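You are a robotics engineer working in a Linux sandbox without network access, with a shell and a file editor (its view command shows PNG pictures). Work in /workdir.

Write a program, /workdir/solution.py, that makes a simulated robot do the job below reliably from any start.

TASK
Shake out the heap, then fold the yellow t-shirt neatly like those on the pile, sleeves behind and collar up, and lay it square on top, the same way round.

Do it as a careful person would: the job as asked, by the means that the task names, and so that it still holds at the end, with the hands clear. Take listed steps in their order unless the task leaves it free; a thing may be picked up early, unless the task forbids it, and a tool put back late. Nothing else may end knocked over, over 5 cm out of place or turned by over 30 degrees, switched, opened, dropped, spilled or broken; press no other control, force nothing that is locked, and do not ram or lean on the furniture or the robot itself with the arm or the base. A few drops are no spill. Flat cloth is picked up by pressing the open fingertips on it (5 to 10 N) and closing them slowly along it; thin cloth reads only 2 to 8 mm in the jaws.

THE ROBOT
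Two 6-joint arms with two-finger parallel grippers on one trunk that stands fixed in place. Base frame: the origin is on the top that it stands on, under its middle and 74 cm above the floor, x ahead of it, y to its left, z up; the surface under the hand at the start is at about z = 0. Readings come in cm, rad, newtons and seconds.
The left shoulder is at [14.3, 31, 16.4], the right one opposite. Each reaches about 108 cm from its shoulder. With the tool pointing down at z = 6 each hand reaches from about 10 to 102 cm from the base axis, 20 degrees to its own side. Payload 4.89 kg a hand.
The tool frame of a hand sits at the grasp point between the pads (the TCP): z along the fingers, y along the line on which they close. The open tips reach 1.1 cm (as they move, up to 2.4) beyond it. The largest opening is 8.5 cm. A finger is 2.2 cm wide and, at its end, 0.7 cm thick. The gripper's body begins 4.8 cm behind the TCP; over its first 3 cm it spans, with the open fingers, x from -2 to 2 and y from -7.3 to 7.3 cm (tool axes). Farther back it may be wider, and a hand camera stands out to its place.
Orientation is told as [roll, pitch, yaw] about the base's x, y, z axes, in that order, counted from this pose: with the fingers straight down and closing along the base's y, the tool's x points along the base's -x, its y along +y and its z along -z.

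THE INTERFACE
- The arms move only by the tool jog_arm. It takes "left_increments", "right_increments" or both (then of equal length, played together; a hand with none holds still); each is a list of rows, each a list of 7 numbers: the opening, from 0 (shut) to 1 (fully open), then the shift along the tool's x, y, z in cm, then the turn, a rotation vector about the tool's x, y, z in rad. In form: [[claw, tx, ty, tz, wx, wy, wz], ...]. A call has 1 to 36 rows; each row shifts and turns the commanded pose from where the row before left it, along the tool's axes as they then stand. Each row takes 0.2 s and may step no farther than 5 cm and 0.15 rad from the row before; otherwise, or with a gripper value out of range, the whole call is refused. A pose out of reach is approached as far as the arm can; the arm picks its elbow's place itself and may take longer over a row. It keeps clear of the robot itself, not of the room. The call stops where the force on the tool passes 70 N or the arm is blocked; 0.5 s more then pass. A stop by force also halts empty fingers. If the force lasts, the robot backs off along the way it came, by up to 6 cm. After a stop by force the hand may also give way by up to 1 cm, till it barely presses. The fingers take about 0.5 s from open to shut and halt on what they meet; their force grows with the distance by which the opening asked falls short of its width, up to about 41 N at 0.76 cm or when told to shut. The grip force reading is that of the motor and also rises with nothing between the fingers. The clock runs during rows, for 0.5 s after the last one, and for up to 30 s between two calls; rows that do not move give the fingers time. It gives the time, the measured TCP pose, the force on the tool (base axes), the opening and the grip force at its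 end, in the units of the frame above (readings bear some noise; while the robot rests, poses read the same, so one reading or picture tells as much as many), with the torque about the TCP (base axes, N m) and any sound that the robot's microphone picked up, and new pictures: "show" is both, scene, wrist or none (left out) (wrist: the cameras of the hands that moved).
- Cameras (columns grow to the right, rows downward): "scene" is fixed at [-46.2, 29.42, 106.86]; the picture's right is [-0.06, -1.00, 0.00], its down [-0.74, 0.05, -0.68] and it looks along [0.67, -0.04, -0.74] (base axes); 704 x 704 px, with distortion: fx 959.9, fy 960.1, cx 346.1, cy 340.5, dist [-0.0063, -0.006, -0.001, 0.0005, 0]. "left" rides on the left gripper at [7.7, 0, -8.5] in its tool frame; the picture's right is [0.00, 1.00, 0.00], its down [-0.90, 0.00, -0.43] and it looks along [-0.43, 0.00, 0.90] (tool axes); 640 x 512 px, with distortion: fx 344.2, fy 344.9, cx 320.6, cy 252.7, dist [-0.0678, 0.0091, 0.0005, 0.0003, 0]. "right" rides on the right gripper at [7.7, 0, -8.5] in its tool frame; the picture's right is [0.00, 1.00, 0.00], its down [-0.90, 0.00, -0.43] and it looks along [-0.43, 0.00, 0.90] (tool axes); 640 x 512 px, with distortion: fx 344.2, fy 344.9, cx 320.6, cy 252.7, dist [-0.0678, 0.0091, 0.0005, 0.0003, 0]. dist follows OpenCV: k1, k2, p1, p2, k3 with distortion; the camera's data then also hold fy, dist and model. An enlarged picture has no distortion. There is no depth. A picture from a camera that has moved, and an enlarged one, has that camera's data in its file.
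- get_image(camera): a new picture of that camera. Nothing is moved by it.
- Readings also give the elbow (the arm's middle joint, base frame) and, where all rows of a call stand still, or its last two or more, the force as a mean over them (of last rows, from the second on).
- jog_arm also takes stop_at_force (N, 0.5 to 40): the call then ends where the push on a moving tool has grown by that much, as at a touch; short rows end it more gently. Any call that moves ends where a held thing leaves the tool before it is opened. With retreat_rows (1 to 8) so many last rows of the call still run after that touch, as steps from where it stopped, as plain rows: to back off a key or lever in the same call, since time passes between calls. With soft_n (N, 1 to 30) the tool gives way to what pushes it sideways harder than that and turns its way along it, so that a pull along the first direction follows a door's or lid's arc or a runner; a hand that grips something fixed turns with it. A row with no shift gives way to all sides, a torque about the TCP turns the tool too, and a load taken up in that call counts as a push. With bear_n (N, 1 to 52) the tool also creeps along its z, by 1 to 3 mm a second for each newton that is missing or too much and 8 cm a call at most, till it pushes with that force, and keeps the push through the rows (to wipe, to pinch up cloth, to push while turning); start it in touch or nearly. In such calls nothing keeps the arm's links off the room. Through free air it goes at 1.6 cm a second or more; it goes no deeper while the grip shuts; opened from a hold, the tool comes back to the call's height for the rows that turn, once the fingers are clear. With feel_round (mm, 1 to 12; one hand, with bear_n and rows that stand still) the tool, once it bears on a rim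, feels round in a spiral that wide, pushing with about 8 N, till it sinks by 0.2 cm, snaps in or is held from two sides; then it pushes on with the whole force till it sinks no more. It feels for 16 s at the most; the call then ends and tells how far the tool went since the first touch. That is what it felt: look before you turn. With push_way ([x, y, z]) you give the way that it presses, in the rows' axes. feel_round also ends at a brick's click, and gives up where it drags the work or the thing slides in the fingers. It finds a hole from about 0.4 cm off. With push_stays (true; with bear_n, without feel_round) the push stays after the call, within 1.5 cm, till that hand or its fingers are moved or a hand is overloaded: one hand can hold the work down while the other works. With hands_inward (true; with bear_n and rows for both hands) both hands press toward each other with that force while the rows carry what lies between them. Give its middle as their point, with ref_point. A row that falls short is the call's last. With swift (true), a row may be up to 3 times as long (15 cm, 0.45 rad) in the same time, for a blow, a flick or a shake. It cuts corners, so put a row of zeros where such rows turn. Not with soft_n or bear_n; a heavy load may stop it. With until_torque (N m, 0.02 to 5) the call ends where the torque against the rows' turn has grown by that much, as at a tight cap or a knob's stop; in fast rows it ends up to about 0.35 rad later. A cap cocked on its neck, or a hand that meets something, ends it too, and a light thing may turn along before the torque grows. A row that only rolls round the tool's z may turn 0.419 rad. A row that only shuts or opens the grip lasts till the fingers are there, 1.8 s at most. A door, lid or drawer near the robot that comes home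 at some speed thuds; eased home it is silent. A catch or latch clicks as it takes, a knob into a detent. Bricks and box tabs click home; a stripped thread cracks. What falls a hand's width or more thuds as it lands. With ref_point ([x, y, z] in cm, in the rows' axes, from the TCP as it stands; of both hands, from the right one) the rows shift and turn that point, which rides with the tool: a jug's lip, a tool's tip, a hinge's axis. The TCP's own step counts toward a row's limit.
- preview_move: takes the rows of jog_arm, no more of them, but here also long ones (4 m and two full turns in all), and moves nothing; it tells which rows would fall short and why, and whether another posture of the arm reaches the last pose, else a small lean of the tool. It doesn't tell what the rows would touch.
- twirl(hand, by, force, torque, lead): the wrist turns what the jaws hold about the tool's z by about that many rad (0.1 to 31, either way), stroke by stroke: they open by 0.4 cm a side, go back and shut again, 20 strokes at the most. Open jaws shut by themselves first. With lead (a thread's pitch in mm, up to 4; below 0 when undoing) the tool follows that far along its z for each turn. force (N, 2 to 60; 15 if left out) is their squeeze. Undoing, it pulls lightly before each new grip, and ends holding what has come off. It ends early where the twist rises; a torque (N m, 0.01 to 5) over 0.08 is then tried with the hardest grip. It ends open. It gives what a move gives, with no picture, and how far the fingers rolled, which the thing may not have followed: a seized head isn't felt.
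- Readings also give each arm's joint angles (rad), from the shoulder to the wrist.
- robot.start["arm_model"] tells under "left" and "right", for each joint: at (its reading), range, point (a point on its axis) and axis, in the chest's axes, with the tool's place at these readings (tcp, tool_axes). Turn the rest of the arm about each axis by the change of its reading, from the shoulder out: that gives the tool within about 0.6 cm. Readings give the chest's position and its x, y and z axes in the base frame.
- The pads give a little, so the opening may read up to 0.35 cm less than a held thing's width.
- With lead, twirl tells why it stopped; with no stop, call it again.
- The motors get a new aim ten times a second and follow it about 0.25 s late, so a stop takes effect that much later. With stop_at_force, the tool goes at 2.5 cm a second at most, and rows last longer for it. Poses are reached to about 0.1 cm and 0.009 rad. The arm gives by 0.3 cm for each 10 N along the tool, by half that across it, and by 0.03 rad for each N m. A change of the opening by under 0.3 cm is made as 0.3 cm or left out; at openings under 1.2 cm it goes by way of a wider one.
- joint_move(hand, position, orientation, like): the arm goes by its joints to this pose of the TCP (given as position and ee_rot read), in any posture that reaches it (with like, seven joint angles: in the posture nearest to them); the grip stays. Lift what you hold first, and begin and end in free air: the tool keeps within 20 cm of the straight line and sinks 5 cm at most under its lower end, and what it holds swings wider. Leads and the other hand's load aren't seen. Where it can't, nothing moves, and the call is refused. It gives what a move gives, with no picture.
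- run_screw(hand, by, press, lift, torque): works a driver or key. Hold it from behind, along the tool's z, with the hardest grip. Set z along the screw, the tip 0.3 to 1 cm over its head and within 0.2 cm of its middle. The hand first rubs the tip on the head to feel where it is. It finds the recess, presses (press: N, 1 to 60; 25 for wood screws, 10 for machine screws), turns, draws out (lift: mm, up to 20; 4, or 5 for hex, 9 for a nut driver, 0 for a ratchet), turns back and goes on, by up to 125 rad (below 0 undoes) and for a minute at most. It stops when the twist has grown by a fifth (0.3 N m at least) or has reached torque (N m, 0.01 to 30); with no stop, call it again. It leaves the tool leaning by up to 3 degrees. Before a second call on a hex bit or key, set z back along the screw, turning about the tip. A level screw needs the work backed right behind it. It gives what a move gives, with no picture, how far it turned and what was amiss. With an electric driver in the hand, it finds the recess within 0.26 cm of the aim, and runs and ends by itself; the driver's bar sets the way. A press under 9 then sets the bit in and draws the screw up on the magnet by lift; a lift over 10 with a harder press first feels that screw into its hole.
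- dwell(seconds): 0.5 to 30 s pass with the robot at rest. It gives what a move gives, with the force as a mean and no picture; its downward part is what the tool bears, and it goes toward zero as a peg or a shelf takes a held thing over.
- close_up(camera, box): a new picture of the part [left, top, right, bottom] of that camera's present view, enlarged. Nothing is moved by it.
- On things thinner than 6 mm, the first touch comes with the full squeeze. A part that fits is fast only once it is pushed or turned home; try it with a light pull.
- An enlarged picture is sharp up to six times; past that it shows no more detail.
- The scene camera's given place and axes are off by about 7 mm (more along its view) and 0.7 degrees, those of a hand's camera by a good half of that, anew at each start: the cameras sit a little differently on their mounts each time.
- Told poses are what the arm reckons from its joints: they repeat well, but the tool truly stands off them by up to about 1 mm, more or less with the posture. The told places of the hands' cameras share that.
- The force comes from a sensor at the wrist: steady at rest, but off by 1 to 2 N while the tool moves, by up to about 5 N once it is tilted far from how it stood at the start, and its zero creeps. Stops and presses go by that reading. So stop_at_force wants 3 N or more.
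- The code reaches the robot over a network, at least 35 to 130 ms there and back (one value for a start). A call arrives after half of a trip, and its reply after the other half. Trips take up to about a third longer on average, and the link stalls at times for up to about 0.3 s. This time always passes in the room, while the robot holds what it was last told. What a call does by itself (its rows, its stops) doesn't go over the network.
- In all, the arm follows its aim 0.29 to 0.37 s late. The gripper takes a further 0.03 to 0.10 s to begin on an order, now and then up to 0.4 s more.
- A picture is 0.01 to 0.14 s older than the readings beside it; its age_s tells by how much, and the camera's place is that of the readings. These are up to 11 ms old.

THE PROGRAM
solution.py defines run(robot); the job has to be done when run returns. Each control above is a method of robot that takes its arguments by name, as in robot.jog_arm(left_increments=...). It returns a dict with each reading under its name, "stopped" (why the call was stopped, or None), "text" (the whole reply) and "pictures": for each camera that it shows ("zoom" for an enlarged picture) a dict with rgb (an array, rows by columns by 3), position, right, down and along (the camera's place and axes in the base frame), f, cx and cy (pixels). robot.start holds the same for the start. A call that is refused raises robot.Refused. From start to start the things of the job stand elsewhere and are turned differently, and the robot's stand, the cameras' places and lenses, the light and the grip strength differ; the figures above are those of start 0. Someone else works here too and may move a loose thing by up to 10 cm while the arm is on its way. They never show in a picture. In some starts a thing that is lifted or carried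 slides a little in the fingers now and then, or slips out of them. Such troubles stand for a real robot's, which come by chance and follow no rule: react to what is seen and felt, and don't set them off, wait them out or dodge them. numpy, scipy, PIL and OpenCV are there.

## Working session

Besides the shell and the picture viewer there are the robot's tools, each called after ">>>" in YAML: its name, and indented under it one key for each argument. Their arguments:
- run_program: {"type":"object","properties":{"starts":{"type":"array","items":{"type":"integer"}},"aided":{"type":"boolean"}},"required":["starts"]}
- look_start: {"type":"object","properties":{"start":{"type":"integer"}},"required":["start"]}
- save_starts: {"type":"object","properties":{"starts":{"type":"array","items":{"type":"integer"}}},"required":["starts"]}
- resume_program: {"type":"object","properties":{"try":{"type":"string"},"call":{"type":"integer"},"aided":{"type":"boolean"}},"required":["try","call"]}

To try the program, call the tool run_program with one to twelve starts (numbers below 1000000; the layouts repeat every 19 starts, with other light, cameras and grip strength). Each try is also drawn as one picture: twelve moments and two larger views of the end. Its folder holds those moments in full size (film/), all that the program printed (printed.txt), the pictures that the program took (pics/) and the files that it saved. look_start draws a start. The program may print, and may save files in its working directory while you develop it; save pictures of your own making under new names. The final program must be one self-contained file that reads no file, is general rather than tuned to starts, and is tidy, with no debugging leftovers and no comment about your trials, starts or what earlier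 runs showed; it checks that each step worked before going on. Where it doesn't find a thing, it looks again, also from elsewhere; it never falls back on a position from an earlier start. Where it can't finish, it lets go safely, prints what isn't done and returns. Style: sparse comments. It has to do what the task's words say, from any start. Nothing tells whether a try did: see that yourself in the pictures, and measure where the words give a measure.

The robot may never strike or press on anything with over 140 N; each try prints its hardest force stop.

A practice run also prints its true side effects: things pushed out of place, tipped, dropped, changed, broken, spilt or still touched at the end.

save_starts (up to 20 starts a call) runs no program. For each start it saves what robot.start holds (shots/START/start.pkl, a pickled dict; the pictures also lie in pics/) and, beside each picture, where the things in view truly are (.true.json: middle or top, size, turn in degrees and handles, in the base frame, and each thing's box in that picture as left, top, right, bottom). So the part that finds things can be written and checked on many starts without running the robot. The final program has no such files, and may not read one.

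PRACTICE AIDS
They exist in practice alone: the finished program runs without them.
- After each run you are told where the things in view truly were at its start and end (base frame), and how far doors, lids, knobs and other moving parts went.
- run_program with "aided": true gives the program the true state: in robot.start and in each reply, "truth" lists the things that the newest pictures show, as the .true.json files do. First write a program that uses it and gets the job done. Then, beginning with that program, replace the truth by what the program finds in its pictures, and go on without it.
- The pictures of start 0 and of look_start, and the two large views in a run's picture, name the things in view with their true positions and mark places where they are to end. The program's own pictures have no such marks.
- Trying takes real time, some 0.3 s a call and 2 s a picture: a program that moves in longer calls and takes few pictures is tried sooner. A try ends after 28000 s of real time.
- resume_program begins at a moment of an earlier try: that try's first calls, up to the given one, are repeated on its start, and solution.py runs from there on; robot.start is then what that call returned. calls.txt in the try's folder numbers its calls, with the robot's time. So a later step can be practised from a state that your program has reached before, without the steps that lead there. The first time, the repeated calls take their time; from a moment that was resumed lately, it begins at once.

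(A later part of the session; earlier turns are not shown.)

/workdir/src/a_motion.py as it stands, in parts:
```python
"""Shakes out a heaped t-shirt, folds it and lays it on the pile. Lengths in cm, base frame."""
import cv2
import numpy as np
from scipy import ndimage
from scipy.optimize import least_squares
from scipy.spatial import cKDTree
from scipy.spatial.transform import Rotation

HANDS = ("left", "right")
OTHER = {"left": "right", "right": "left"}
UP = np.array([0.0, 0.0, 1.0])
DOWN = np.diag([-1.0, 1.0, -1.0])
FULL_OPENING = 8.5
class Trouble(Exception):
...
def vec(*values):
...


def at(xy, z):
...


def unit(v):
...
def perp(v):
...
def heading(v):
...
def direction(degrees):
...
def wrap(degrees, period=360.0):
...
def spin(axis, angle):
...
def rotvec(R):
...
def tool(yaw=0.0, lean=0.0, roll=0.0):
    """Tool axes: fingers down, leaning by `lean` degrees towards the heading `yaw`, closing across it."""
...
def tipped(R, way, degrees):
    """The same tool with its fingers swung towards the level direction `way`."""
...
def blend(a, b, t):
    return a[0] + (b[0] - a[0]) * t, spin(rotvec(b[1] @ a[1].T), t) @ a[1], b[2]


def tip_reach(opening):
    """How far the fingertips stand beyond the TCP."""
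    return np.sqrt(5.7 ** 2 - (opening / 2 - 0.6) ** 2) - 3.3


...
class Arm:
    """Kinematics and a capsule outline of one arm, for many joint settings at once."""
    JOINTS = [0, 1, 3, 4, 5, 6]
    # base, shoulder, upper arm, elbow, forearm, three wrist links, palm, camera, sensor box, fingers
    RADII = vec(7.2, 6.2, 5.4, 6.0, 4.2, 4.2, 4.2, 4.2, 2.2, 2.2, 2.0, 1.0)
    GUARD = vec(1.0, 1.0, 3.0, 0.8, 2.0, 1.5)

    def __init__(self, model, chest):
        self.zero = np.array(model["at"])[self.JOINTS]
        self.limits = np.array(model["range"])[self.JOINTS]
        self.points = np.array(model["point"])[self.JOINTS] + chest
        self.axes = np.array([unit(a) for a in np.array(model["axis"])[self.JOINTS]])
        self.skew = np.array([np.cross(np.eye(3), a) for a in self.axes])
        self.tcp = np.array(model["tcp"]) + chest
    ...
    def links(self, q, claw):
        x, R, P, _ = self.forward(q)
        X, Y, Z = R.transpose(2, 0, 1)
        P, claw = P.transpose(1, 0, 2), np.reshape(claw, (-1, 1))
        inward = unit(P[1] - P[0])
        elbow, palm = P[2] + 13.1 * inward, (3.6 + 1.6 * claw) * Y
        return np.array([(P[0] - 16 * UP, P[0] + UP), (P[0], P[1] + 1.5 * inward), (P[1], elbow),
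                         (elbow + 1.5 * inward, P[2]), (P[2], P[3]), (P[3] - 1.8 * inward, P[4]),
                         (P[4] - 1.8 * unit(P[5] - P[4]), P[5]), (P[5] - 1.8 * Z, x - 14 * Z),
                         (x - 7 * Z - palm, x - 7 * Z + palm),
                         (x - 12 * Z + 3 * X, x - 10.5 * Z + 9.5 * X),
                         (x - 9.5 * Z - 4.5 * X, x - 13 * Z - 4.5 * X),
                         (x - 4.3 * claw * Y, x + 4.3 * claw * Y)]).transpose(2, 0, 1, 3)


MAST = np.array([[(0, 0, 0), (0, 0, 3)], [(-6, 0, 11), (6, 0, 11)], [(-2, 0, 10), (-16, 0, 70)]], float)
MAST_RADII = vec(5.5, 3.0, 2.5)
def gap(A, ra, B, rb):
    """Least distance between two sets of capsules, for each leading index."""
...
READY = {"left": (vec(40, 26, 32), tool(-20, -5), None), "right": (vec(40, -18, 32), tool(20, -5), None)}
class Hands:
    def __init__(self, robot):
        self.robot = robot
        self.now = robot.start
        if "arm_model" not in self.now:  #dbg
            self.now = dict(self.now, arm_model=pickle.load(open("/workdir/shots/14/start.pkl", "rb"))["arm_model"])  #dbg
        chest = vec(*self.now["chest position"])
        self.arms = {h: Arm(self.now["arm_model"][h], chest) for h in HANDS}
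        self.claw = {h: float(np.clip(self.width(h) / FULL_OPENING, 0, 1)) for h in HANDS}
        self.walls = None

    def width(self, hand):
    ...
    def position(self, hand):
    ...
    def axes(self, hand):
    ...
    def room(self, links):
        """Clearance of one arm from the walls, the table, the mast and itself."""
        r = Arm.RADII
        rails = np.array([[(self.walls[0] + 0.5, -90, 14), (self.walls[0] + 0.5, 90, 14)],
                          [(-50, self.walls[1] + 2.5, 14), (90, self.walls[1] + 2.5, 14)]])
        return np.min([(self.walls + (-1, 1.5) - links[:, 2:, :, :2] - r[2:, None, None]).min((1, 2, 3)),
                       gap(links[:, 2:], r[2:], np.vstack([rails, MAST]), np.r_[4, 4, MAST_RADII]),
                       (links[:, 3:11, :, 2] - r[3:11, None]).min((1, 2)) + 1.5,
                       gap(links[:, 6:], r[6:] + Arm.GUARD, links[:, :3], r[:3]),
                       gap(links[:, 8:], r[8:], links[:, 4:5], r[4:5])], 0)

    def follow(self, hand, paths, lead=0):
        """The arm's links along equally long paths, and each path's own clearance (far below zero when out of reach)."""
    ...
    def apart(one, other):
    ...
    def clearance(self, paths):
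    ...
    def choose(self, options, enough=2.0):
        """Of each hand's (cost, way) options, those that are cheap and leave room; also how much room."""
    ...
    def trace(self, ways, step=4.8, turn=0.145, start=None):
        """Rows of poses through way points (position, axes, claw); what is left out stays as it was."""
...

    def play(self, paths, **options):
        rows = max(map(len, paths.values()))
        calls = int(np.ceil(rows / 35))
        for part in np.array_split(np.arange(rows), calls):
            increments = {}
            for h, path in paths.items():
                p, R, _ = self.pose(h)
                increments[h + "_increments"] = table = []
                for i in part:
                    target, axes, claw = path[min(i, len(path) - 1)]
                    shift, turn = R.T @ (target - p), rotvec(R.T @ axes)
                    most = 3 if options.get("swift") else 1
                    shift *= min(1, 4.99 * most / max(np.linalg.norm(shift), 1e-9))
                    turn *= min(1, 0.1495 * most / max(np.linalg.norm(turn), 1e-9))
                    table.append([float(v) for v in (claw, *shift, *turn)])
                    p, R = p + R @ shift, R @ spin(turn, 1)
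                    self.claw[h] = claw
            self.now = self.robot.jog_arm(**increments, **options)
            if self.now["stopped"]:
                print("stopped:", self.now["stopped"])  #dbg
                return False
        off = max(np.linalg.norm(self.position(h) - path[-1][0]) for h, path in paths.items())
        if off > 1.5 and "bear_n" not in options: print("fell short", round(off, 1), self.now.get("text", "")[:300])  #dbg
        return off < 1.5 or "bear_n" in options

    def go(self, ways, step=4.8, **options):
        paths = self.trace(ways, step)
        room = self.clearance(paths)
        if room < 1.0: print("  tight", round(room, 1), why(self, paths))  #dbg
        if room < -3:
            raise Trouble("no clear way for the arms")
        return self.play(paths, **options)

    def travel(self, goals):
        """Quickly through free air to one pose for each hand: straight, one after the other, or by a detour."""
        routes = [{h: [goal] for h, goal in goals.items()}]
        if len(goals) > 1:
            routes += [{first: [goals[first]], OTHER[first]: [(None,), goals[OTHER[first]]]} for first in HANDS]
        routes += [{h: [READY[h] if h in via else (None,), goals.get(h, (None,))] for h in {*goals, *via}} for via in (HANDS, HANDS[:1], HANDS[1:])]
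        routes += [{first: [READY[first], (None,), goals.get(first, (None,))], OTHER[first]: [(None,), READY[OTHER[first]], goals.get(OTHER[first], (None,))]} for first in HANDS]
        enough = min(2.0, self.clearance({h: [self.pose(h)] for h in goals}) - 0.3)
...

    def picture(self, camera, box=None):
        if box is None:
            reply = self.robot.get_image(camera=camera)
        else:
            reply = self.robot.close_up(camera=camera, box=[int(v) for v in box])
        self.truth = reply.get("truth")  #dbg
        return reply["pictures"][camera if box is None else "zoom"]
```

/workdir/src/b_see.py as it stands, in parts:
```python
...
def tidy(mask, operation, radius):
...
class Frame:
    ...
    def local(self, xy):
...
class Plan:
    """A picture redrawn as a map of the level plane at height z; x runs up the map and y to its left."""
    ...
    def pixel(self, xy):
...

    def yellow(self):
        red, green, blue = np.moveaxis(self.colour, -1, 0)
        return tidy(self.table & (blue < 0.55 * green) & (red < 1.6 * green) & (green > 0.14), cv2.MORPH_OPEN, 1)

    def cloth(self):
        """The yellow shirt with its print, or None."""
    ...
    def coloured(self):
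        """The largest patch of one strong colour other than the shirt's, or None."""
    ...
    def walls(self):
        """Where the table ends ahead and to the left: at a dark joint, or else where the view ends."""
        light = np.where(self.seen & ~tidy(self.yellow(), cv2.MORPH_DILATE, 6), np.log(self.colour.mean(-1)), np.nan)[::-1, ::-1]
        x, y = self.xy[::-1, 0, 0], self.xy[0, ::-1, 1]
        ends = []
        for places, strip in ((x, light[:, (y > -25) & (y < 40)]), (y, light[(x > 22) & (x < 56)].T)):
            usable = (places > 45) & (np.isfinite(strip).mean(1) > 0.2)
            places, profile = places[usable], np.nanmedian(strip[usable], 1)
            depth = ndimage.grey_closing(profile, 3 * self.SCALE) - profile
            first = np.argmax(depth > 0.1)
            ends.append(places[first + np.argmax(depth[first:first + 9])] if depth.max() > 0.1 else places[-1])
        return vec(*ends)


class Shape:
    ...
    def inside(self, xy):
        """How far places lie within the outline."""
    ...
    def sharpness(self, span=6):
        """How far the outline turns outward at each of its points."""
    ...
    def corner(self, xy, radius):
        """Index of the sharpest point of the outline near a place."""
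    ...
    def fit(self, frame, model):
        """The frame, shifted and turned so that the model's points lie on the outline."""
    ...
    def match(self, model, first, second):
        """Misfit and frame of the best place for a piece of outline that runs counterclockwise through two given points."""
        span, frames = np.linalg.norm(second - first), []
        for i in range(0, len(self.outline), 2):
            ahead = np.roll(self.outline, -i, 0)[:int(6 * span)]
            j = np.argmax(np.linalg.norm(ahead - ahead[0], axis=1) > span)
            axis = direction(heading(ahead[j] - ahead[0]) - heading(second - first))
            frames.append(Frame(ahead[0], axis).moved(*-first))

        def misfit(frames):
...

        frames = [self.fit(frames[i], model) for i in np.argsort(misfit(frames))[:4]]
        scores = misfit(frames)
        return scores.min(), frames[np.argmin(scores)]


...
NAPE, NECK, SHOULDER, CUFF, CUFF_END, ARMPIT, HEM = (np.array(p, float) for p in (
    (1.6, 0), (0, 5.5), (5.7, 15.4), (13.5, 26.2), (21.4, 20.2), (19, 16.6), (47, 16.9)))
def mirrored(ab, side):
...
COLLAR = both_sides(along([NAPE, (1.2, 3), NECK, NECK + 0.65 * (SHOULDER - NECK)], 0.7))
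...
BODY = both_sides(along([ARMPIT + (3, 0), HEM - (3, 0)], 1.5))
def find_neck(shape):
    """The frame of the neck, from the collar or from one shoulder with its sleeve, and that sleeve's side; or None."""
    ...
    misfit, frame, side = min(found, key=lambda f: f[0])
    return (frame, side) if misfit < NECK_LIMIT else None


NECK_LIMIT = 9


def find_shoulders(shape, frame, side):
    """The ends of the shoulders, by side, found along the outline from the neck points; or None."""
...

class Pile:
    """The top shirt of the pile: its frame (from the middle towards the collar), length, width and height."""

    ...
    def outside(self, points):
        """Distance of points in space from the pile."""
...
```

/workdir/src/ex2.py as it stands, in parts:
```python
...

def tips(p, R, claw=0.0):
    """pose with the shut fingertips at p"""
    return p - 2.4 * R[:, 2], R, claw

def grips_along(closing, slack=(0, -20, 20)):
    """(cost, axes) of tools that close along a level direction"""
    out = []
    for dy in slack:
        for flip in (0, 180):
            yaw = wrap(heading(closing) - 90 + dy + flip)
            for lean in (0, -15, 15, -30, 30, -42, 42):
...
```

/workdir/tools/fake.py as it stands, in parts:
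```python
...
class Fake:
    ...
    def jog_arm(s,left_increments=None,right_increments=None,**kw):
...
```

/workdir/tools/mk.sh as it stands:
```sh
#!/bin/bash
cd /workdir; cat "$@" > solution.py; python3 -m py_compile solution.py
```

```bash
cd /workdir; cp src/a_motion.py src/a_motion_old.py; python - <<'E'
s=open('src/a_motion.py').read()
s=s.replace('''def tip_reach(opening):''','''def tips(p, R, claw=0.0):
    """The pose that puts the shut fingertips at p."""
    return p - 2.4 * R[:, 2], R, claw


def turned(R, Q, t):
    return spin(rotvec(Q @ R.T), t) @ R


def tip_reach(opening):''')
s=s.replace('''    return a[0] + (b[0] - a[0]) * t, spin(rotvec(b[1] @ a[1].T), t) @ a[1], b[2]''','''    return a[0] + (b[0] - a[0]) * t, turned(a[1], b[1], t), b[2]''')
s=s.replace('''    # base, shoulder, upper arm, elbow, forearm, three wrist links, palm, camera, sensor box, fingers
    RADII = vec(7.2, 6.2, 5.4, 6.0, 4.2, 4.2, 4.2, 4.2, 2.2, 2.2, 2.0, 1.0)
    GUARD = vec(1.0, 1.0, 3.0, 0.8, 2.0, 1.5)''','''    # base, shoulder, upper arm, elbow, forearm, three wrist links, palm, camera, sensor box, knuckles, fingertips
    RADII = vec(7.2, 6.2, 5.4, 6.0, 4.2, 4.2, 4.2, 4.2, 2.2, 2.2, 2.0, 1.3, 1.0)
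    GUARD = vec(1.0, 1.0, 3.0, 0.8, 2.0, 0.0, 1.5)''')
s=s.replace('''        elbow, palm = P[2] + 13.1 * inward, (3.6 + 1.6 * claw) * Y''','''        elbow, palm, heel = P[2] + 13.1 * inward, (3.6 + 1.6 * claw) * Y, (1.5 + 4.0 * claw) * Y''')
s=s.replace('''                         (x - 4.3 * claw * Y, x + 4.3 * claw * Y)]''','''                         (x - 3.3 * Z - heel, x - 3.3 * Z + heel), (x - 4.3 * claw * Y, x + 4.3 * claw * Y)]''')
s=s.replace('''        self.walls = None
''','''        self.walls, self.pile = vec(99, 99), None

    def holds(self, hand):
        return self.claw[hand] == 0 and self.width(hand) > 0.11
''')
s=s.replace('''        """Clearance of one arm from the walls, the table, the mast and itself."""
        r = Arm.RADII
''','''        """Clearance of one arm from the walls, the table, the pile, the mast and itself."""
        r = Arm.RADII
        pile = np.full(len(links), 99.0)
        if self.pile:
            points = links[:, 2:, :1] + np.linspace(0, 1, 5)[:, None] * (links[:, 2:, 1:] - links[:, 2:, :1])
            pile = (self.pile.outside(points) - r[2:, None]).min((1, 2))
''')
s=s.replace('''        return np.min([(self.walls + (-1, 1.5)''','''        return np.min([pile, (self.walls + (-1, 1.5)''')
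a=s.index("    def play(self"); b=s.index("    def picture(self")
s=s[:a]+'''    def play(self, paths, **options):
        """Runs the rows; tells whether the hands got to their end. A hand that is pushed hard or loses its cloth is trouble."""
        rows = max(map(len, paths.values()))
        holders = [h for h in HANDS if self.holds(h) and all(pose[2] == 0 for pose in paths.get(h, []))]
        most = 3 if options.get("swift") else 1
        for part in np.array_split(np.arange(rows), int(np.ceil(rows / 35))):
            increments = {}
            for h, path in paths.items():
                p, R, _ = self.pose(h)
                increments[h + "_increments"] = table = []
                for i in part:
                    target, axes, self.claw[h] = path[min(i, len(path) - 1)]
                    shift, turn = R.T @ (target - p), rotvec(R.T @ axes)
                    shift *= min(1, 4.99 * most / max(np.linalg.norm(shift), 1e-9))
                    turn *= min(1, 0.1495 * most / max(np.linalg.norm(turn), 1e-9))
                    table.append([float(v) for v in (self.claw[h], *shift, *turn)])
                    p, R = p + R @ shift, R @ spin(turn, 1)
            self.now = self.robot.jog_arm(**increments, **options)
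            stopped = self.now["stopped"]
            if stopped: print("stopped:", stopped[:150])  #dbg
            if stopped and "force" in stopped:
                raise Trouble("a hand ran into something")
            if not all(self.holds(h) for h in holders):
                raise Trouble("the shirt slipped out of a hand")
            if stopped:
                return False
        off = max(np.linalg.norm(self.position(h) - path[-1][0]) for h, path in paths.items())
        if off > 1.5 and "bear_n" not in options: print("fell short", round(off, 1), self.now.get("text", "")[:300])  #dbg
        return off < 1.5 or "bear_n" in options

    def go(self, ways, step=4.8):
        """Steadily through way points, going on once from where the rows were broken off."""
        paths = self.trace(ways, step)
        room = self.clearance(paths)
        if room < 1.0: print("  tight", round(room, 1), why(self, paths))  #dbg
        if room < min(-2.5, self.clearance({h: [self.pose(h)] for h in ways}) - 1):
            raise Trouble("no clear way for the arms")
        if self.play(paths):
            return
        off = sum(np.linalg.norm([pose[0] - self.position(h) for pose in path], axis=1) for h, path in paths.items())
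        if off[-1] > 3 and not self.play({h: path[np.argmin(off):] for h, path in paths.items()}):
            raise Trouble("an arm was held up")

    def route(self, goals):
        """Legs to one pose for each hand: straight, one hand after the other, or by a detour."""
        routes = [[goals]]
        if len(goals) > 1:
            routes += [[{h: goals[h]} for h in order] for order in (HANDS, HANDS[::-1])]
        routes += [[{h: READY[h] for h in via}, {h: goals.get(h, self.pose(h)) for h in {*goals, *via}}] for via in (HANDS[:1], HANDS[1:], HANDS)]
        routes += [[{h: READY[h]} for h in order] + [{h: goals.get(h, self.pose(h)) for h in HANDS}] for order in (HANDS, HANDS[::-1])]
        enough, best = min(2.0, self.clearance({h: [self.pose(h)] for h in goals}) - 0.3), None
        for legs in routes:
            paths = self.trace({h: [leg.get(h, (None,)) for leg in legs] for h in HANDS if any(h in leg for leg in legs)}, 8, 0.3)
            room = self.clearance(paths)
            if not best or room > best[0] + 0.3:
                best = room, legs
                worst = paths  #dbg
            if room >= min(enough, self.clearance({h: path[-1:] for h, path in paths.items()}) - 0.3):
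                break
        if best[0] < 1: print("  tight travel", round(best[0], 1), why(self, worst))  #dbg
        if best[0] < min(-2, enough - 1):
            raise Trouble("no clear way for the arms")
        return best[1]

    def travel(self, goals):
        """Quickly through free air; where an arm is held up, back a little and by another way."""
        for _ in range(3):
            for leg in self.route(goals):
                before = {h: self.pose(h) for h in leg}
                if not self.play(self.trace({h: [goal] for h, goal in leg.items()}, 9, 0.3), swift=True):
                    break
            else:
                return
            self.play(self.trace({h: [blend(self.pose(h), pose, 0.3)] for h, pose in before.items()}))
            self.play(self.trace({h: [blend(self.pose(h), READY[h], 0.5)] for h in before}))
        raise Trouble("an arm was held up")

'''+s[b:]
s=s.replace("gap(links[:, 8:], r[8:], links[:, 4:5], r[4:5])], 0)","gap(links[:, 8:], r[8:], links[:, 4:5], r[4:5])], 0)")
s=s.replace('''        self.truth = reply.get("truth")  #dbg''','''        self.truth = reply.get("truth")  #dbg''')
open('src/a_motion.py','w').write(s)

s=open('src/b_see.py').read()
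s=s.replace('''        frames = [self.fit(frames[i], model) for i in np.argsort(misfit(frames))[:4]]
        scores = misfit(frames)
''','''        frames = [f for f in frames if f.axis[0] > -0.2] or frames
        frames = [self.fit(frames[i], model) for i in np.argsort(misfit(frames))[:6]]
        blunt = np.maximum(0, 0.7 - self.sharpness())
        scores = misfit(frames) + [0.5 * sum(blunt[self.corner(f.place(p), 1.5)] for p in (first, second)) for f in frames]
''')
s=s.replace('''        """Misfit and frame of the best place for a piece of outline that runs counterclockwise through two given points."""''','''        """Misfit and frame of the best place, heading away from the robot, for a piece of outline between two corners."""''')
s=s.replace("return (frame, side) if misfit < NECK_LIMIT else None\n\n\nNECK_LIMIT = 9\n","return (frame, side) if misfit < 0.58 else None\n")
s=s.replace("~tidy(self.yellow(), cv2.MORPH_DILATE, 6), np.log","~tidy(self.yellow(), cv2.MORPH_DILATE, 15), np.log")
s=s.replace('''    def yellow(self):''','''    def raised(self, xy, z):
        """Where things that the plan shows at xy are if their height is z."""
        return self.eye[:2] + (xy - self.eye[:2]) * (self.eye[2] - z) / (self.eye[2] - self.z)

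    def lowered(self, xy, z):
        return self.eye[:2] + (xy - self.eye[:2]) * (self.eye[2] - self.z) / (self.eye[2] - z)

    def yellow(self):''')
s=s.replace('''class Pile:''','''def height_of(above, aside):
    """The height of a flat top that two shapes show, from the edge that is turned away from the second view."""
    normals = -unit(np.roll(aside.outline, -4, 0) - np.roll(aside.outline, 4, 0)) @ np.array([[0, 1], [-1, 0]])
    edge = aside.outline[normals @ unit(above.plan.eye[:2] - aside.plan.eye[:2]) > 0.7]
    heights = np.arange(1, 16, 0.1)
    return heights[np.argmin([np.median(np.abs(above.inside(above.plan.lowered(aside.plan.raised(edge, z), z)))) for z in heights])]


class Pile:''')
open('src/b_see.py','w').write(s)
E
cat > src/c_job.py <<'E'


# ---------------------------------------------------------------- the job

SIDE = {"left": 1, "right": -1}
PARK = {"left": (vec(32, 32, 58), tool(-20, 5), 0.5), "right": (vec(38, -22, 38), tool(10, -5), 0.5)}


class Grip:
    """A pinch on the table: where, with which tool axes, on cloth how high, and how it sweeps inward while it shuts."""

    def __init__(self, centre, axes, inward, sweep=0.0, height=0.7):
        self.centre, self.axes, self.inward, self.sweep, self.height = centre, axes, inward, sweep, height

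    def over(self):
        return at(self.centre, self.height + 1) - 11 * self.axes[:, 2], self.axes, 0.5

    def down(self, opening=4.2):
        rise = self.height + 0.2 + 1.1 * abs(self.axes[2, 0]) + opening / 2 * abs(self.axes[2, 1])
        return at(self.centre, rise) - tip_reach(opening) * self.axes[:, 2], self.axes, opening / FULL_OPENING

    def way(self):
        return [self.over(), tips(at(self.centre, 0.3), self.axes, 0.5)]


def closing_along(way, slack=(0, -20, 20), leans=(0, -15, 15, -30, 30, -42, 42)):
    """Cost and axes of tools that close about along a level direction."""
    yaws = [(abs(off), wrap(heading(way) + off + flip)) for off in slack for flip in (-90, 90)]
    return [(off / 30 + abs(lean) / 25 + abs(yaw) / 300, tool(yaw, lean)) for off, yaw in yaws for lean in leans]


class Job:
    def __init__(self, robot):
        self.hands = Hands(robot)
        self.lane = 19.0

    # ------------------------------------------------------------ looking

    def view(self, hand, z=0.6):
        return Plan(self.hands.picture(hand), z, self.hands.walls)

    def withdraw(self):
        H = self.hands
        if any(H.claw[h] < 0.25 for h in HANDS):
            H.play({h: [(*H.pose(h)[:2], max(0.35, H.claw[h]))] for h in HANDS})
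        low = [h for h in HANDS if H.position(h)[2] < 11]
        if low:
            H.play(H.trace({h: [(H.position(h) - 4 * H.axes(h)[:, 2] + 2 * UP,), (H.position(h) - 7 * H.axes(h)[:, 2] + 5 * UP,)] for h in low}))

    def look(self, z=0.6):
        """The shirt from above, with both hands out of the way."""
        H = self.hands
        self.withdraw()
        shirt = None
        for hand, x, y, lean in (("left", 42, self.lane - 1, -14), ("left", 40, 34, -20), ("right", 42, -14, -20), ("left", 42, 12, -30)):
            H.travel({hand: (vec(x, y, 50), tool(0, lean), 1.0), OTHER[hand]: PARK[OTHER[hand]]})
            shirt = self.view(hand, z).cloth() or shirt
            if shirt and shirt.whole:
                break
        if not shirt:
            raise Trouble("the yellow shirt is not to be seen")
        keep(H, shirt, "look")  #dbg
        if H.pile and self.pile_moved(shirt.plan):
            self.find_pile()
        return shirt

    def pile_moved(self, plan):
        pile = self.hands.pile
        top = plan.coloured()
        return top and np.mean(pile.outside(np.c_[plan.raised(top.points, pile.top), np.zeros(len(top.points))]) > 2) > 0.05

    def aim(self, hands, target, height, offsets=((0, 0), (6, 0), (6, 6), (11, 0), (11, 8))):
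        """Puts a hand's camera about above a place, with the fingers out of the picture's middle; tells which hand."""
        H, found = self.hands, []
        for hand in hands:
            options = []
            for offset in offsets:
                for yaw in (0, 30, -30, 60, -60):
                    for lean in (-12, -24):
                        R = tool(yaw, lean)
                        p = at(target + offset, height) - R @ vec(7.7, 0, -8.5)
                        options.append((np.linalg.norm(offset) / 4 + abs(yaw) / 90 + abs(lean + 12) / 30, [(p, R, 1.0)]))
            ways, room = H.choose({hand: options}, 3)
            found.append((room, hand, ways[hand][0]))
            if room > 2:
                break
        _, hand, pose = max(found, key=lambda f: f[0])
        H.travel({hand: pose})
        return hand

    def pile_top(self, near):
        """The top shirt of the pile, seen from right above."""
        H = self.hands
        z = H.pile.top if H.pile else 6.0
        for _ in range(3):
            self.aim(["right"], near, 44 + z)
            top = self.view("right", z).coloured()
            if not top:
                return None
            near = top.middle
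            if top.whole and np.linalg.norm(near - top.plan.eye[:2]) < 15:
                break
        return top

    def find_pile(self, near=None):
        H = self.hands
        near = H.pile.frame.origin if H.pile else near
        for place in ([] if near is None else [near]) + [vec(24, -22), vec(36, -34), vec(36, -4)]:
            top = self.pile_top(place)
            if top:
                break
        else:
            raise Trouble("the pile is not to be seen")
        if H.pile:
            height = H.pile.top
        else:
            H.travel({"right": (H.position("right") + vec(6, 17, 0), H.axes("right"), 1.0)})
            aside = self.view("right", top.plan.z).coloured()
            height = height_of(top, aside) if aside else top.plan.z
            top = Plan(top.plan.picture, height, H.walls).coloured() or top
        H.pile = Pile(top, height)
        keep(H, top, "pile")  #dbg
        print("pile", H.pile.frame.origin.round(1), round(heading(H.pile.frame.axis), 1), np.round([H.pile.length, H.pile.width, H.pile.top], 1))  #dbg
        self.lane = float(np.clip(self.pile_edge(21, 29) + 29.5, 18.5, max(18.5, min(26, H.walls[1] - 34))))

    def pile_edge(self, near, far):
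        """How far to the left the pile reaches between two values of x."""
        outline = self.hands.pile.shape.outline
        return outline[(outline[:, 0] > near) & (outline[:, 0] < far), 1].max(initial=-30)

    def survey(self):
        H = self.hands
        H.travel({"left": (vec(42, 20, 54), tool(0, -12), 1.0), "right": PARK["right"]})
        picture = H.picture("left")
        H.walls = Plan(picture, 0, H.walls).walls()
        print("walls", H.walls.round(1))  #dbg
        plan = Plan(picture, 5, H.walls)
        heap, pile = plan.cloth(), plan.coloured()
        self.find_pile(pile and pile.middle)
        return heap or self.look(5)

    # ------------------------------------------------------------ gripping

    def plan(self, options, enough=2.0):
        """Of each hand's (cost, way, grip) options the best, as ways and grips."""
        ways, room = self.hands.choose(options, enough)
        if room < -1.5:
            raise Trouble("the arms cannot reach there")
        return ways, {h: next(o[2] for o in options[h] if o[1] is ways[h]) for h in options}

    def pinch(self, grips, opening=4.2, force=8):
        """Presses the open fingertips on the cloth and shuts them slowly; a miss is tried again farther in."""
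        H = self.hands
        H.travel({h: grip.over() for h, grip in grips.items()})
        for _ in range(3):
            H.go({h: [grip.down(opening)] for h, grip in grips.items()}, 3.5)
            shut = np.r_[np.zeros(4), np.linspace(0, 1, 7)[1:], 1, 1]
            H.play({h: [(H.position(h) + 0.06 * (i % 2) * H.axes(h)[:, 0] + at(grip.inward, 0) * grip.sweep * lead, H.axes(h), (1 - k) * opening / FULL_OPENING)
                        for i, (k, lead) in enumerate(zip(shut, np.r_[shut[1:], 1]))] for h, grip in grips.items()}, bear_n=force)
            note(H, "pinched")  #dbg
            grips = {h: Grip(g.centre + 0.6 * g.inward, g.axes, g.inward, 0.6 * g.sweep, g.height) for h, g in grips.items() if H.width(h) < 0.15}
            if not grips:
                return
            H.go({h: [(H.position(h) - 2 * H.axes(h)[:, 2], None, 0.5)] for h in grips})
            opening += 0.4
        raise Trouble("the fingers did not catch the cloth")

    def shake(self, hands, depth):
        H = self.hands
        H.play({h: [(H.position(h) - depth * k * UP, H.axes(h), 0) for k in (1, 0, 1, 0, 0)] for h in hands}, swift=True)

    def take_heap(self, heap):
        """Takes the heap by its top; tells with which hand."""
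        H = self.hands
        for height in (9.5, 9.5, 6.0, 3.5):
            middle = heap.middle
            hand = "right" if middle[1] < 40 else "left"
            options = [(lean / 25 + abs(yaw - 20) / 60, [(at(middle, height) - k * R[:, 2], R, 0.7) for k in (9, 0)], None)
                       for yaw in (20, 50, -10) for lean in (0, 12, 24, 36) for R in [tipped(tool(yaw), middle - vec(6, 42 * SIDE[hand]), lean)]]
            H.travel({OTHER[hand]: PARK[OTHER[hand]]})
            way = self.plan({hand: options})[0][hand]
            H.travel({hand: (way[0][0] + 8 * UP, way[0][1], 1.0)})
            seen = self.view(hand, 5).cloth()
            keep(H, seen, "heap")  #dbg
            if seen and np.linalg.norm(seen.middle - middle) < 5:
                H.go({hand: way})
                H.play({hand: [(*H.pose(hand)[:2], 0)]})
                note(H, "top")  #dbg
                if H.holds(hand):
                    return hand
            heap = self.look(5)
        raise Trouble("the fingers did not catch the heap")

    def take_corner(self, hand, shirt, merit):
        """Pinches a corner of the outline that has a high merit and is within reach; tells where."""
        merit = merit + 1.5 * np.minimum(shirt.sharpness(10), 1.3)
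        peaks = np.flatnonzero(merit == ndimage.maximum_filter1d(merit, 33, mode="wrap"))
        options = []
        for i in peaks[np.argsort(-merit[peaks])][:3]:
            inward = shirt.inward(shirt.outline[i], 5)
            for cost, R in closing_along(perp(inward), (0, -25, 25, -50, 50, 75, -75), (0, -20, 20, -35, 35)):
                grip = Grip(shirt.outline[i] + 2.5 * inward, R, inward, height=1.0)
                options.append((cost + 1.5 * (merit.max() - merit[i]), grip.way() + [self.hoist(hand)[0]], grip))
        grips = self.plan({hand: options})[1]
        self.pinch(grips, 4.5)
        return grips[hand].centre

    # ------------------------------------------------------------ shaking out

    @staticmethod
    def hoist(hand):
        return [(vec(45, 5, 35), tool(-30 * SIDE[hand], 10), 0), (vec(47, 3, 66), tool(-50 * SIDE[hand], 45), 0)]

    def pass_on(self, holder, taker, short=False):
        """Hangs the shirt up, shakes it and lays it in a line; the taker pinches the far end. Tells the line's length."""
        H, s, free = self.hands, SIDE[taker], OTHER[holder]
        ways = {holder: [(None,), (at(H.position(holder), 25),)] + self.hoist(holder)}
        if H.claw[free] == 0:
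            ways[free] = [(H.position(free) - 6 * H.axes(free)[:, 2], None, 0.6), blend(H.pose(free), PARK[free], 0.7), PARK[free]]
        H.go(ways)
        self.shake([holder], 12)
        high, low = tool(-55 * SIDE[holder], 45), tool(-20 * SIDE[holder])
        if s < 0:
            way = [(vec(49, -11, 55), high), (vec(47, 37, 3.5), low)]
        elif short:
            way = [(vec(45, 18, 50), high), (vec(45, 14, 36), turned(high, low, 0.3)), (vec(51, -16, 3.5), low)]
        else:
            way = [(vec(44, 24, 55), high), (vec(52, -24, 3.5), low)]
        H.go({holder: way})
        note(H, "laid")  #dbg
        held = H.position(holder)[:2]
        if holder == taker:
            self.withdraw()
        H.travel({taker: (vec(50, 6 + 14 * s, 42), tool(0, -15), 1.0)})
        shirt = self.view(taker, 1.0).cloth()
        if not shirt:
            raise Trouble("the yellow shirt is not where it was laid")
        keep(H, shirt, "line")  #dbg
        reach = np.linalg.norm(shirt.outline - held, axis=1)
        end = self.take_corner(taker, shirt, reach - 0.12 * shirt.outline[:, 0])
        print("    length", np.linalg.norm(end - held).round(1))  #dbg
        return np.linalg.norm(end - held)

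    def lay_across(self):
        """Lifts the shirt by the two corners held, shakes it and lays it out towards the far side."""
        H = self.hands
        span = min(np.linalg.norm(H.position("left") - H.position("right")) + 2, 54)
        left = float(np.clip(self.pile_edge(15, 34) + 43, 37, max(37, H.walls[1] - 17)))
        options = {}
        for h, s in SIDE.items():
            y = left if s > 0 else left - span + 1
            options[h] = []
            for first, x in ((-25, 25), (-25, 28), (-10, 31)):
                for yaw in (30, 10):
                    for last, end in ((25, H.walls[0] - 7), (10, H.walls[0] - 9)):
                        way = [(vec(44, y - 3, 50), tool(-50 * s, 10), 0), (vec(x, y - 3, 36), tipped(tool(-30 * s), (1, 0), first), 0),
                               (vec(end - 1, y, 3.5), tipped(tool(-yaw * s), (1, 0), last), 0)]
                        way.insert(2, blend(way[1], way[2], 0.7))
                        options[h].append(((x - end) / 2 + abs(yaw - 30) / 40, way, None))
        ways = self.plan(options, 1.5)[0]
        print("    across", [(ways[h][1][0].round(), ways[h][3][0].round()) for h in HANDS])  #dbg
        H.go({h: [(at(H.position(h), 20),), ways[h][0]] for h in HANDS})
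        self.shake(HANDS, 10)
        H.go({h: ways[h][1:] for h in HANDS})
        note(H, "across")  #dbg

    def shake_out(self, hand, heaped=False):
        """From hand to hand, each time by the lowest corner, till two opposite corners are held."""
        last = 0
        for turn in range(5):
            taker = "left" if heaped and turn == 0 else OTHER[hand]
            length, hand = self.pass_on(hand, taker, heaped and turn == 0), taker
            if last > 42 and length > 46:
                break
            last = length
        self.lay_across()

    def lay_flat(self, shirt, ends):
        """Lifts the shirt by its shoulders, shakes it and draws it down onto the table with the collar near."""
        H = self.hands

        def pose(s, x, z, lean=0, inward=0, span=27.0):
            return vec(x, self.lane + s * span / 2, z), tipped(tool(-90 * s, inward), (1, 0), lean), 0

        options = {}
        for h, s in SIDE.items():
            inward = shirt.inward(ends[s], 3)
            options[h] = []
            for off in (0, -20, 20, -40, 40):
                for lean in (0, 15, -15, 30, -30):
                    grip = Grip(ends[s] + 1.1 * inward, tool(heading(inward) - 90 * s + off, lean), inward)
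                    options[h].append((abs(off) / 20 + abs(lean) / 25, grip.way() + [pose(s, 40, 50)], grip))
        self.pinch(self.plan(options)[1], force=7)
        H.go({h: [(at(H.position(h), 15),), pose(s, 40, 50)] for h, s in SIDE.items()})
        self.shake(HANDS, 8)
        far = H.walls[0] - 8
        H.go({h: [pose(s, 40, 48, 10), pose(s, far, 47, 20), pose(s, 36, 26, -5), pose(s, 25, 14, -25, 15)] for h, s in SIDE.items()}, [4.8, 4.8, 4.5, 4])
        # The hands land close together and then part, which draws the sleeves out flat.
        H.go({h: [pose(s, 22.5, 7, -30, 15, 19), pose(s, 21.5, 2.9, -35, 10, 14)] for h, s in SIDE.items()}, 3)
        H.go({h: [pose(s, 21, 2.8, -38, 10, 27.5)] for h, s in SIDE.items()}, 2)
        note(H, "flat")  #dbg

    def spread(self, shirt):
        """Works on the shirt till it lies flat on its front with the collar near; gives its shape and frame."""
        H, lays = self.hands, 0
        for _ in range(8):
            neck = shirt.area > 600 and find_neck(shirt)
            if not neck:
                if shirt.area < 340:
                    self.shake_out(self.take_heap(shirt), heaped=True)
                else:
                    self.take_corner("right", shirt, np.linalg.norm(shirt.outline - shirt.middle, axis=1) - 0.2 * shirt.outline[:, 1])
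                    self.shake_out("right")
                shirt = self.look()
                continue
            frame, side = neck
            a, b = frame.local(shirt.blots).T
            face_up = np.sum((a > 4) & (a < 22) & (np.abs(b) < 9)) > 10 * Plan.SCALE ** 2
            ends = find_shoulders(shirt, frame, side)
            flat = lies_flat(shirt, frame, 22.5 if lays < 2 else 0)
            if flat and not face_up and abs(heading(flat.axis)) < 8 and abs(flat.origin[1] - self.lane) < 4:
                return shirt, flat
            if ends and not face_up and lays < 3:
                self.lay_flat(shirt, ends)
                lays += 1
            else:
                side = side or (-1 if face_up else 1)
                hand = "left" if (side > 0) != face_up else "right"
                self.take_corner(hand, shirt, -np.linalg.norm(shirt.outline - frame.place(mirrored(CUFF, side)), axis=1))
                self.pass_on(hand, OTHER[hand])
                self.lay_across()
                lays = 0
            shirt = self.look()
        raise Trouble("the shirt would not lie flat")

    # ------------------------------------------------------------ folding

    def fold_side(self, shirt, frame, s, line):
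        """Turns one side with its sleeve over the line b = s * line."""
        H, out = self.hands, s * frame.side
        a, b = frame.local(shirt.outline).T
        b = s * b
        hem = min(np.median(a[(a > 35) & (np.abs(b) < line)]) - 2.5, (H.walls[0] - 7.5 - frame.place((0, s * HEM[1]))[0]) / frame.axis[0])
        edges = {True: shirt.outline[np.argmax(np.where(a < 26, b, 0))], False: frame.place((hem, s * b[np.abs(a - hem) < 1].max()))}
        options = {}
        for h in HANDS:
            sleeve = SIDE[h] == s
            tools = [(cost, R, 2.1) for cost, R in closing_along(out, (0, -20, 20, -40, 40), (0, -15, 15, -30, 30))]
            if sleeve:
                tools += [(cost + 3, R, 0.0) for cost, R in closing_along(frame.axis, (0,), (0, -20, 20))]
            options[h] = []
            for (cost, R, sweep), inset in product(tools, (1.0, 2.5) if sleeve else (1.0,)):
                grip = Grip(edges[sleeve] - (inset + (1.2 if sweep == 0 else 0)) * out, R, -out, sweep)
                held = grip.centre - sweep * out
                r = (held - frame.origin) @ out - line
                crease = held - r * out
                arc = [(r * np.cos(f), 0.8 + 0.7 * r * np.sin(f) if sleeve else 1.2 + 0.85 * r * np.sin(f)) for f in np.radians([30, 60, 90, 120, 150])]
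                arc += [(-r, 2.2), (-r, 2.0 + (s > 0))] if sleeve else [(-r - 0.8, 2.2), (-r, 1.5)]
                for share in (1, 0.5, 0):
                    way = [tips(at(crease + u * out, z), tipped(R, out, share * roll)) for (u, z), roll in zip(arc, (-5, 0, 8, 16, 24, 32, 35))]
                    # The opened fingers brush on, which lays the gripped edge flat.
                    way += [tips(at(crease - (r + u) * out, arc[-1][1] + z), way[-1][1], 0.3) for u, z in ((0, 0), (3, 0.3), (4, 8))]
                    options[h].append((cost + (1 - share) * (1 if sleeve else 3) + 0.7 * (inset - 1), grip.way() + way, grip))
        ways, grips = self.plan(options)
        for h in HANDS: print("   ", h, grips[h].centre.round(1), euler(grips[h].axes), euler(ways[h][-1][1]))  #dbg
        self.pinch(grips)
        H.go({h: ways[h][2:9] for h in HANDS}, 3.5)
        H.go({h: ways[h][9:10] + [(None,)] + ways[h][10:] for h in HANDS}, 3)

    def fold_sides(self, shirt, frame):
        line = self.hands.pile.width / 2 - 1.75
        for s in (-1, 1):
            self.fold_side(shirt, frame, s, line)
            shirt = self.look(1.0)
            frame = shirt.fit(frame, COLLAR[np.abs(COLLAR[:, 1]) < 8] if s > 0 else np.vstack([COLLAR[COLLAR[:, 1] > -8], BODY[BODY[:, 1] > 0]])) if s < 0 else frame
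            a, b = frame.local(shirt.outline).T
            edge = s * b[(s * b > 0) & (a > 6) & (a < a.max() - 4)]
            print("    side", s, "edge", np.percentile(edge, [0, 50, 100]).round(1), "hem", a.max().round(1))  #dbg
            if edge.max() > line + 3.5 or np.median(edge) < line - 3 or a.max() < 41:
                raise Trouble("a side did not fold over neatly")
        return shirt, frame

    def fold_up(self, shirt, frame):
        """Carries the hem over towards the collar."""
        H = self.hands
        a, b = frame.local(shirt.points).T
        hem = np.percentile(a, 99.3)
        edges = dict(zip((-1, 1), np.percentile(b[a > hem - 8], [1, 99])))
        start = min(hem - 1.7, (H.walls[0] - 6.3 - frame.origin[0]) / frame.axis[0])
        options = {}
        for h, s in SIDE.items():
            centre = frame.place((start, edges[s] - 1.2 * s))
            grips = [(abs(off) / 20 + lean / 30 + roll / 12, Grip(centre, tipped(tool(heading(frame.axis) + off, lean), -s * frame.side, roll), -s * frame.side, 0.5, 1.6))
                     for off, lean, roll in product((0, 15, -15), (20, 27, 34), (0, 8, 14))]
            options[h] = [(cost, grip.way(), grip) for cost, grip in grips]
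        self.pinch(self.plan(options)[1], force=10)
        for h, s in SIDE.items():
            R = H.axes(h)
            a, b = frame.local((H.position(h) + 2.4 * R[:, 2])[:2])
            travel = 2 * (HEM[0] - H.pile.length - (hem - a)) - 6.2
            end = frame.place((a - travel, b))
            options[h] = []
            for off, lean, roll in product((0, 15, -15), (15, 0, -15, -30), (0, 10, 18)):
                Q = tipped(tool(heading(frame.axis) + off, lean), -s * frame.side, roll)
                way = [tips(at(frame.place((a - travel * (1 - np.cos(np.pi * u)) / 2, b)), 1.5 + 3 * u + 0.3 * travel * np.sin(np.pi * u)), turned(R, Q, u))
                       for u in np.linspace(0, 1, 7)[1:]]
                way += [tips(at(end + k * frame.axis, z), Q, 0.3) for k, z in ((0, 4.5), (0, 10), (4, 14))]
                options[h].append((abs(off) / 20 + (15 - lean) / 30 + roll / 30, way, None))
        ways = self.plan(options, 1.5)[0]
        H.go({h: ways[h][:6] for h in HANDS}, 3.5)
        note(H, "over")  #dbg
        H.go({h: ways[h][6:7] + [(None,)] + ways[h][7:] for h in HANDS}, 3)
        packet = self.look(2.0)
        a, b = frame.local(packet.points).T
        print("    packet a", np.percentile(a, [0, 99.5]).round(1), "b", np.percentile(b, [1, 99]).round(1), "hem-nose", (hem - np.percentile(a, 99.5)).round(1))  #dbg
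        if abs(np.ptp(a) - H.pile.length + 2) > 4.5 or np.ptp(b) > H.pile.width + 2.5:
            raise Trouble("the hem did not fold up neatly")
        return packet

    # ------------------------------------------------------------ stacking

    def stack(self, packet, frame, half=7.2):
        """Lifts the packet by its fold and drapes it backwards over the pile, which turns its front up."""
        H = self.hands
        self.find_pile()
        pile = H.pile
        a, b = frame.local(packet.points).T
        middle = np.percentile(b, [2, 98]).mean()
        fold = np.percentile(a[np.abs(b - middle) < 8], 99.5)
        grips = {h: Grip(frame.place((fold - 1, middle + s * half)), tool(heading(frame.axis) - 90 * s, 12), -frame.axis, 1.5, 2.8) for h, s in SIDE.items()}
        front, rear = pile.length / 2, 1.8 - pile.length / 2
        steps = ((front + 6, 24, 0), (front + 3.5, 20.5, 0.2), (front - 4.5, 17.5, 0.5), (-1.5, 12, 0.85), (rear + 3, 7, 1), (rear, 3.2, 1))
        options = {}
        for h, s in SIDE.items():
            b = s * half + 0.7 * middle
            upright, options[h] = tool(heading(pile.frame.axis) - 90 * s, 12), []
            for twist, (lean, way) in product((0, -20, 20), [(0, 0), *product((18, 35, 50), range(-180, 180, 20))]):
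                R = tipped(tool(heading(pile.frame.axis) - 90 * s + twist), direction(way), lean)
                poses = [tips(at(pile.frame.place((a, b)), pile.top + z), turned(upright, R, u)) for a, z, u in steps]
                poses += [tips(at(pile.frame.place((rear + a, b)), pile.top + z), R, 0.3) for a, z in ((0, 3.2), (-1, 7.5), (1.5, 14))]
                options[h].append((abs(twist) / 25 + lean / 30, poses, None))
        ways = self.plan(options)[0]
        print("    place", [euler(ways[h][-1][1]) for h in HANDS])  #dbg
        self.pinch(grips, 4.6, 9)
        H.go({h: [tips(at(g.centre - k * frame.axis, z), g.axes) for k, z in ((3, 10), (6, 20), (3, pile.top + 24))] for h, g in grips.items()}, 3.5)
        H.go({h: ways[h][:2] for h in HANDS}, 3.5)
        H.picture("left"); tell(H)  #dbg
        H.go({h: ways[h][2:6] for h in HANDS}, 3)
        note(H, "placed")  #dbg
        H.go({h: ways[h][6:7] + [(None,)] + ways[h][7:] for h in HANDS}, 3)
        H.go({h: [(H.position(h) + vec(10, 0, 14), None, 1.0)] for h in HANDS})

    def stacked_well(self):
        H, pile = self.hands, self.hands.pile
        H.travel({"left": PARK["left"], "right": (vec(38, -14, 40), tool(10, -5), 1.0)})
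        hand = self.aim(["right"], pile.frame.origin, pile.top + 46)
        shirt = self.view(hand, pile.top + 1.8).cloth()
        if not shirt:
            return False
        keep(H, shirt, "end")  #dbg
        seen = np.percentile(pile.frame.local(shirt.points), [0.5, 99.5], axis=0)
        off = seen - np.outer((-0.5, 0.5), (pile.length, pile.width))
        print("    edges off (rear, right / front, left)", off.round(1).tolist(), "fill", round(shirt.area / np.prod(seen[1] - seen[0]), 2))  #dbg
        return np.abs(off).max() < 2.5


def run(robot):
    job = Job(robot)
    try:
        shirt, frame = job.fold_sides(*job.spread(job.survey()))
        job.stack(job.fold_up(shirt, frame), frame)
        print("done" if job.stacked_well() else "Not done: the shirt does not lie square on the pile.")
    except Trouble as trouble:
        print("Not done:", trouble)
        note(job.hands, "trouble")  #dbg
        job.withdraw()
E
python - <<'E'
s=open('/workdir/src/b_see.py').read()
s=s.replace('''def height_of(''','''def lies_flat(shape, frame, sleeves):
    """The frame of the whole shirt if it lies spread out, with the sleeves reaching that far; or None."""
    frame = shape.fit(frame, np.vstack([COLLAR, BODY]))
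    a, b = frame.local(shape.outline).T
    hem = a[(a > 30) & (np.abs(b) < 13)]
    print("    flat? sides %.2f" % np.abs(shape.inside(frame.place(BODY))).mean(), "hem", np.percentile(hem, [0, 100]).round(1) if len(hem) else None, "sleeves", b.min().round(1), b.max().round(1), frame.origin.round(1), round(heading(frame.axis), 1))  #dbg
    square = np.abs(shape.inside(frame.place(BODY))).mean() < 0.8 and len(hem) and hem.min() > HEM[0] - 5.5 and np.ptp(hem) < 3.5
    return frame if square and min(b.max(), -b.min()) > sleeves else None


def height_of(''')
open('/workdir/src/b_see.py','w').write(s)
s=open('/workdir/src/a_motion.py').read()
s=s.replace("import cv2\n","from itertools import product\n\nimport cv2\n").replace("from scipy.spatial import cKDTree\n","")
open('/workdir/src/a_motion.py','w').write(s)
E
cp src/dbg.py src/dbg_old.py; cat > src/dbg.py <<'E'


import pickle, time
T0 = time.time()
COUNT = [0]
def euler(R): return Rotation.from_matrix(R @ DOWN).as_euler("xyz", degrees=True).round(0)
def note(H, tag):
    L = H.now
    print(f"[{time.time()-T0:.0f}|{L['time_s']:.0f}] {tag}", *[f"{h[0]}{np.round(L[h+'_position'],1).tolist()} F{L[h+'_force']} w{L[h+'_width']}" for h in HANDS])
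def tell(H):
    for t in H.truth or []:
        if t["name"].startswith("yellow"):
            print("    truth H", t["own_corners"][:2], "S", t["own_corners"][2:], "N", t["neck"], "open", t["lies_open"], "top", t["top_z"])
        if t["name"].startswith("folded blue") and t["centre"] != getattr(H, "blue", None):
            H.blue = t["centre"]; print("    truth blue", t["centre"], t["yaw"] + 90)
def keep(H, shape, tag):
    if not shape: return
    COUNT[0] += 1
    plan = shape.plan
    name = f"v{COUNT[0]:02d}_{tag}"
    pickle.dump(dict(plan.picture, truth=H.truth, walls=H.walls), open(name + ".pkl", "wb"))
    im = np.clip(plan.colour * 190, 0, 255).astype(np.uint8)[..., ::-1].copy()
    cv2.polylines(im, [plan.pixel(shape.outline).round().astype(np.int32)], True, (0, 160, 0), 1)
    if H.pile:
        box = H.pile.frame.place(np.array([(1, 1), (1, -1), (-1, -1), (-1, 1)]) * (H.pile.length / 2, H.pile.width / 2))
        cv2.polylines(im, [plan.pixel(plan.lowered(box, plan.z if tag == "end" else H.pile.top)).round().astype(np.int32)], True, (255, 0, 255), 1)
    for t in H.truth or []:
        if t["name"].startswith("yellow"):
            for s, p in zip("HHSSN", t["own_corners"] + [t["neck"]]):
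                u = plan.pixel(np.array(p[:2])).round().astype(int)
                cv2.circle(im, tuple(u.tolist()), 2, (255, 0, 0), -1); cv2.putText(im, s, tuple((u + 3).tolist()), 0, 0.45, (255, 0, 0), 1)
    cv2.imwrite(name + ".png", im[30:450, 160:780])
    print(f"  {name} area {shape.area:.0f}"); tell(H)
def why(H, paths):
    N = "base sh up el fore w1 w2 w3 palm cam box heel tips".split(); r = Arm.RADII; best = (99,)
    rails = np.array([[(H.walls[0] + .5, -90, 14), (H.walls[0] + .5, 90, 14)], [(-50, H.walls[1] + 2.5, 14), (90, H.walls[1] + 2.5, 14)]])
    F = {h: H.follow(h, [paths.get(h) or [H.pose(h)]]) for h in HANDS}
    def see(g, *tag):
        nonlocal best
        i = int(np.argmin(g))
        if g[i] < best[0]: best = (round(float(g[i]), 1), *tag, i)
    for h in paths:
        L = F[h][0][0]
        for k in range(2, 13):
            see((H.walls + (-1, 1.5) - L[:, k, :, :2] - r[k]).min((1, 2)), h, "wall", N[k]); see(gap(L[:, k:k+1], r[k:k+1], rails, vec(4, 4)), h, "rail", N[k]); see(gap(L[:, k:k+1], r[k:k+1], MAST, MAST_RADII), h, "mast", N[k])
            if H.pile: see((H.pile.outside(L[:, k, :1] + np.linspace(0, 1, 5)[:, None] * (L[:, k, 1:] - L[:, k, :1])) - r[k]).min(1), h, "pile", N[k])
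            if 3 <= k < 11: see((L[:, k, :, 2] - r[k]).min(1) + 1.5, h, "table", N[k])
            if k >= 6: see(gap(L[:, k:k+1], r[k:k+1] + Arm.GUARD[k - 6], L[:, :3], r[:3]), h, "own", N[k])
            if k >= 8: see(gap(L[:, k:k+1], r[k:k+1], L[:, 4:5], r[4:5]), h, "ownfore", N[k])
        see(F[h][1] + 0.05, h, "joint/reach")
    A, B = F["left"][0][0], F["right"][0][0]
    if H.apart(A, B) < best[0]:
        for a in range(13):
            for b in range(13):
                see(gap(A[:, a:a+1], r[a:a+1], B[:, b:b+1], r[b:b+1]) - 3, "arms", N[a] + "-" + N[b])
    return best
E
tools/mk.sh src/a_motion.py src/b_see.py src/dbg.py src/c_job.py
```

```text
(no output)
```

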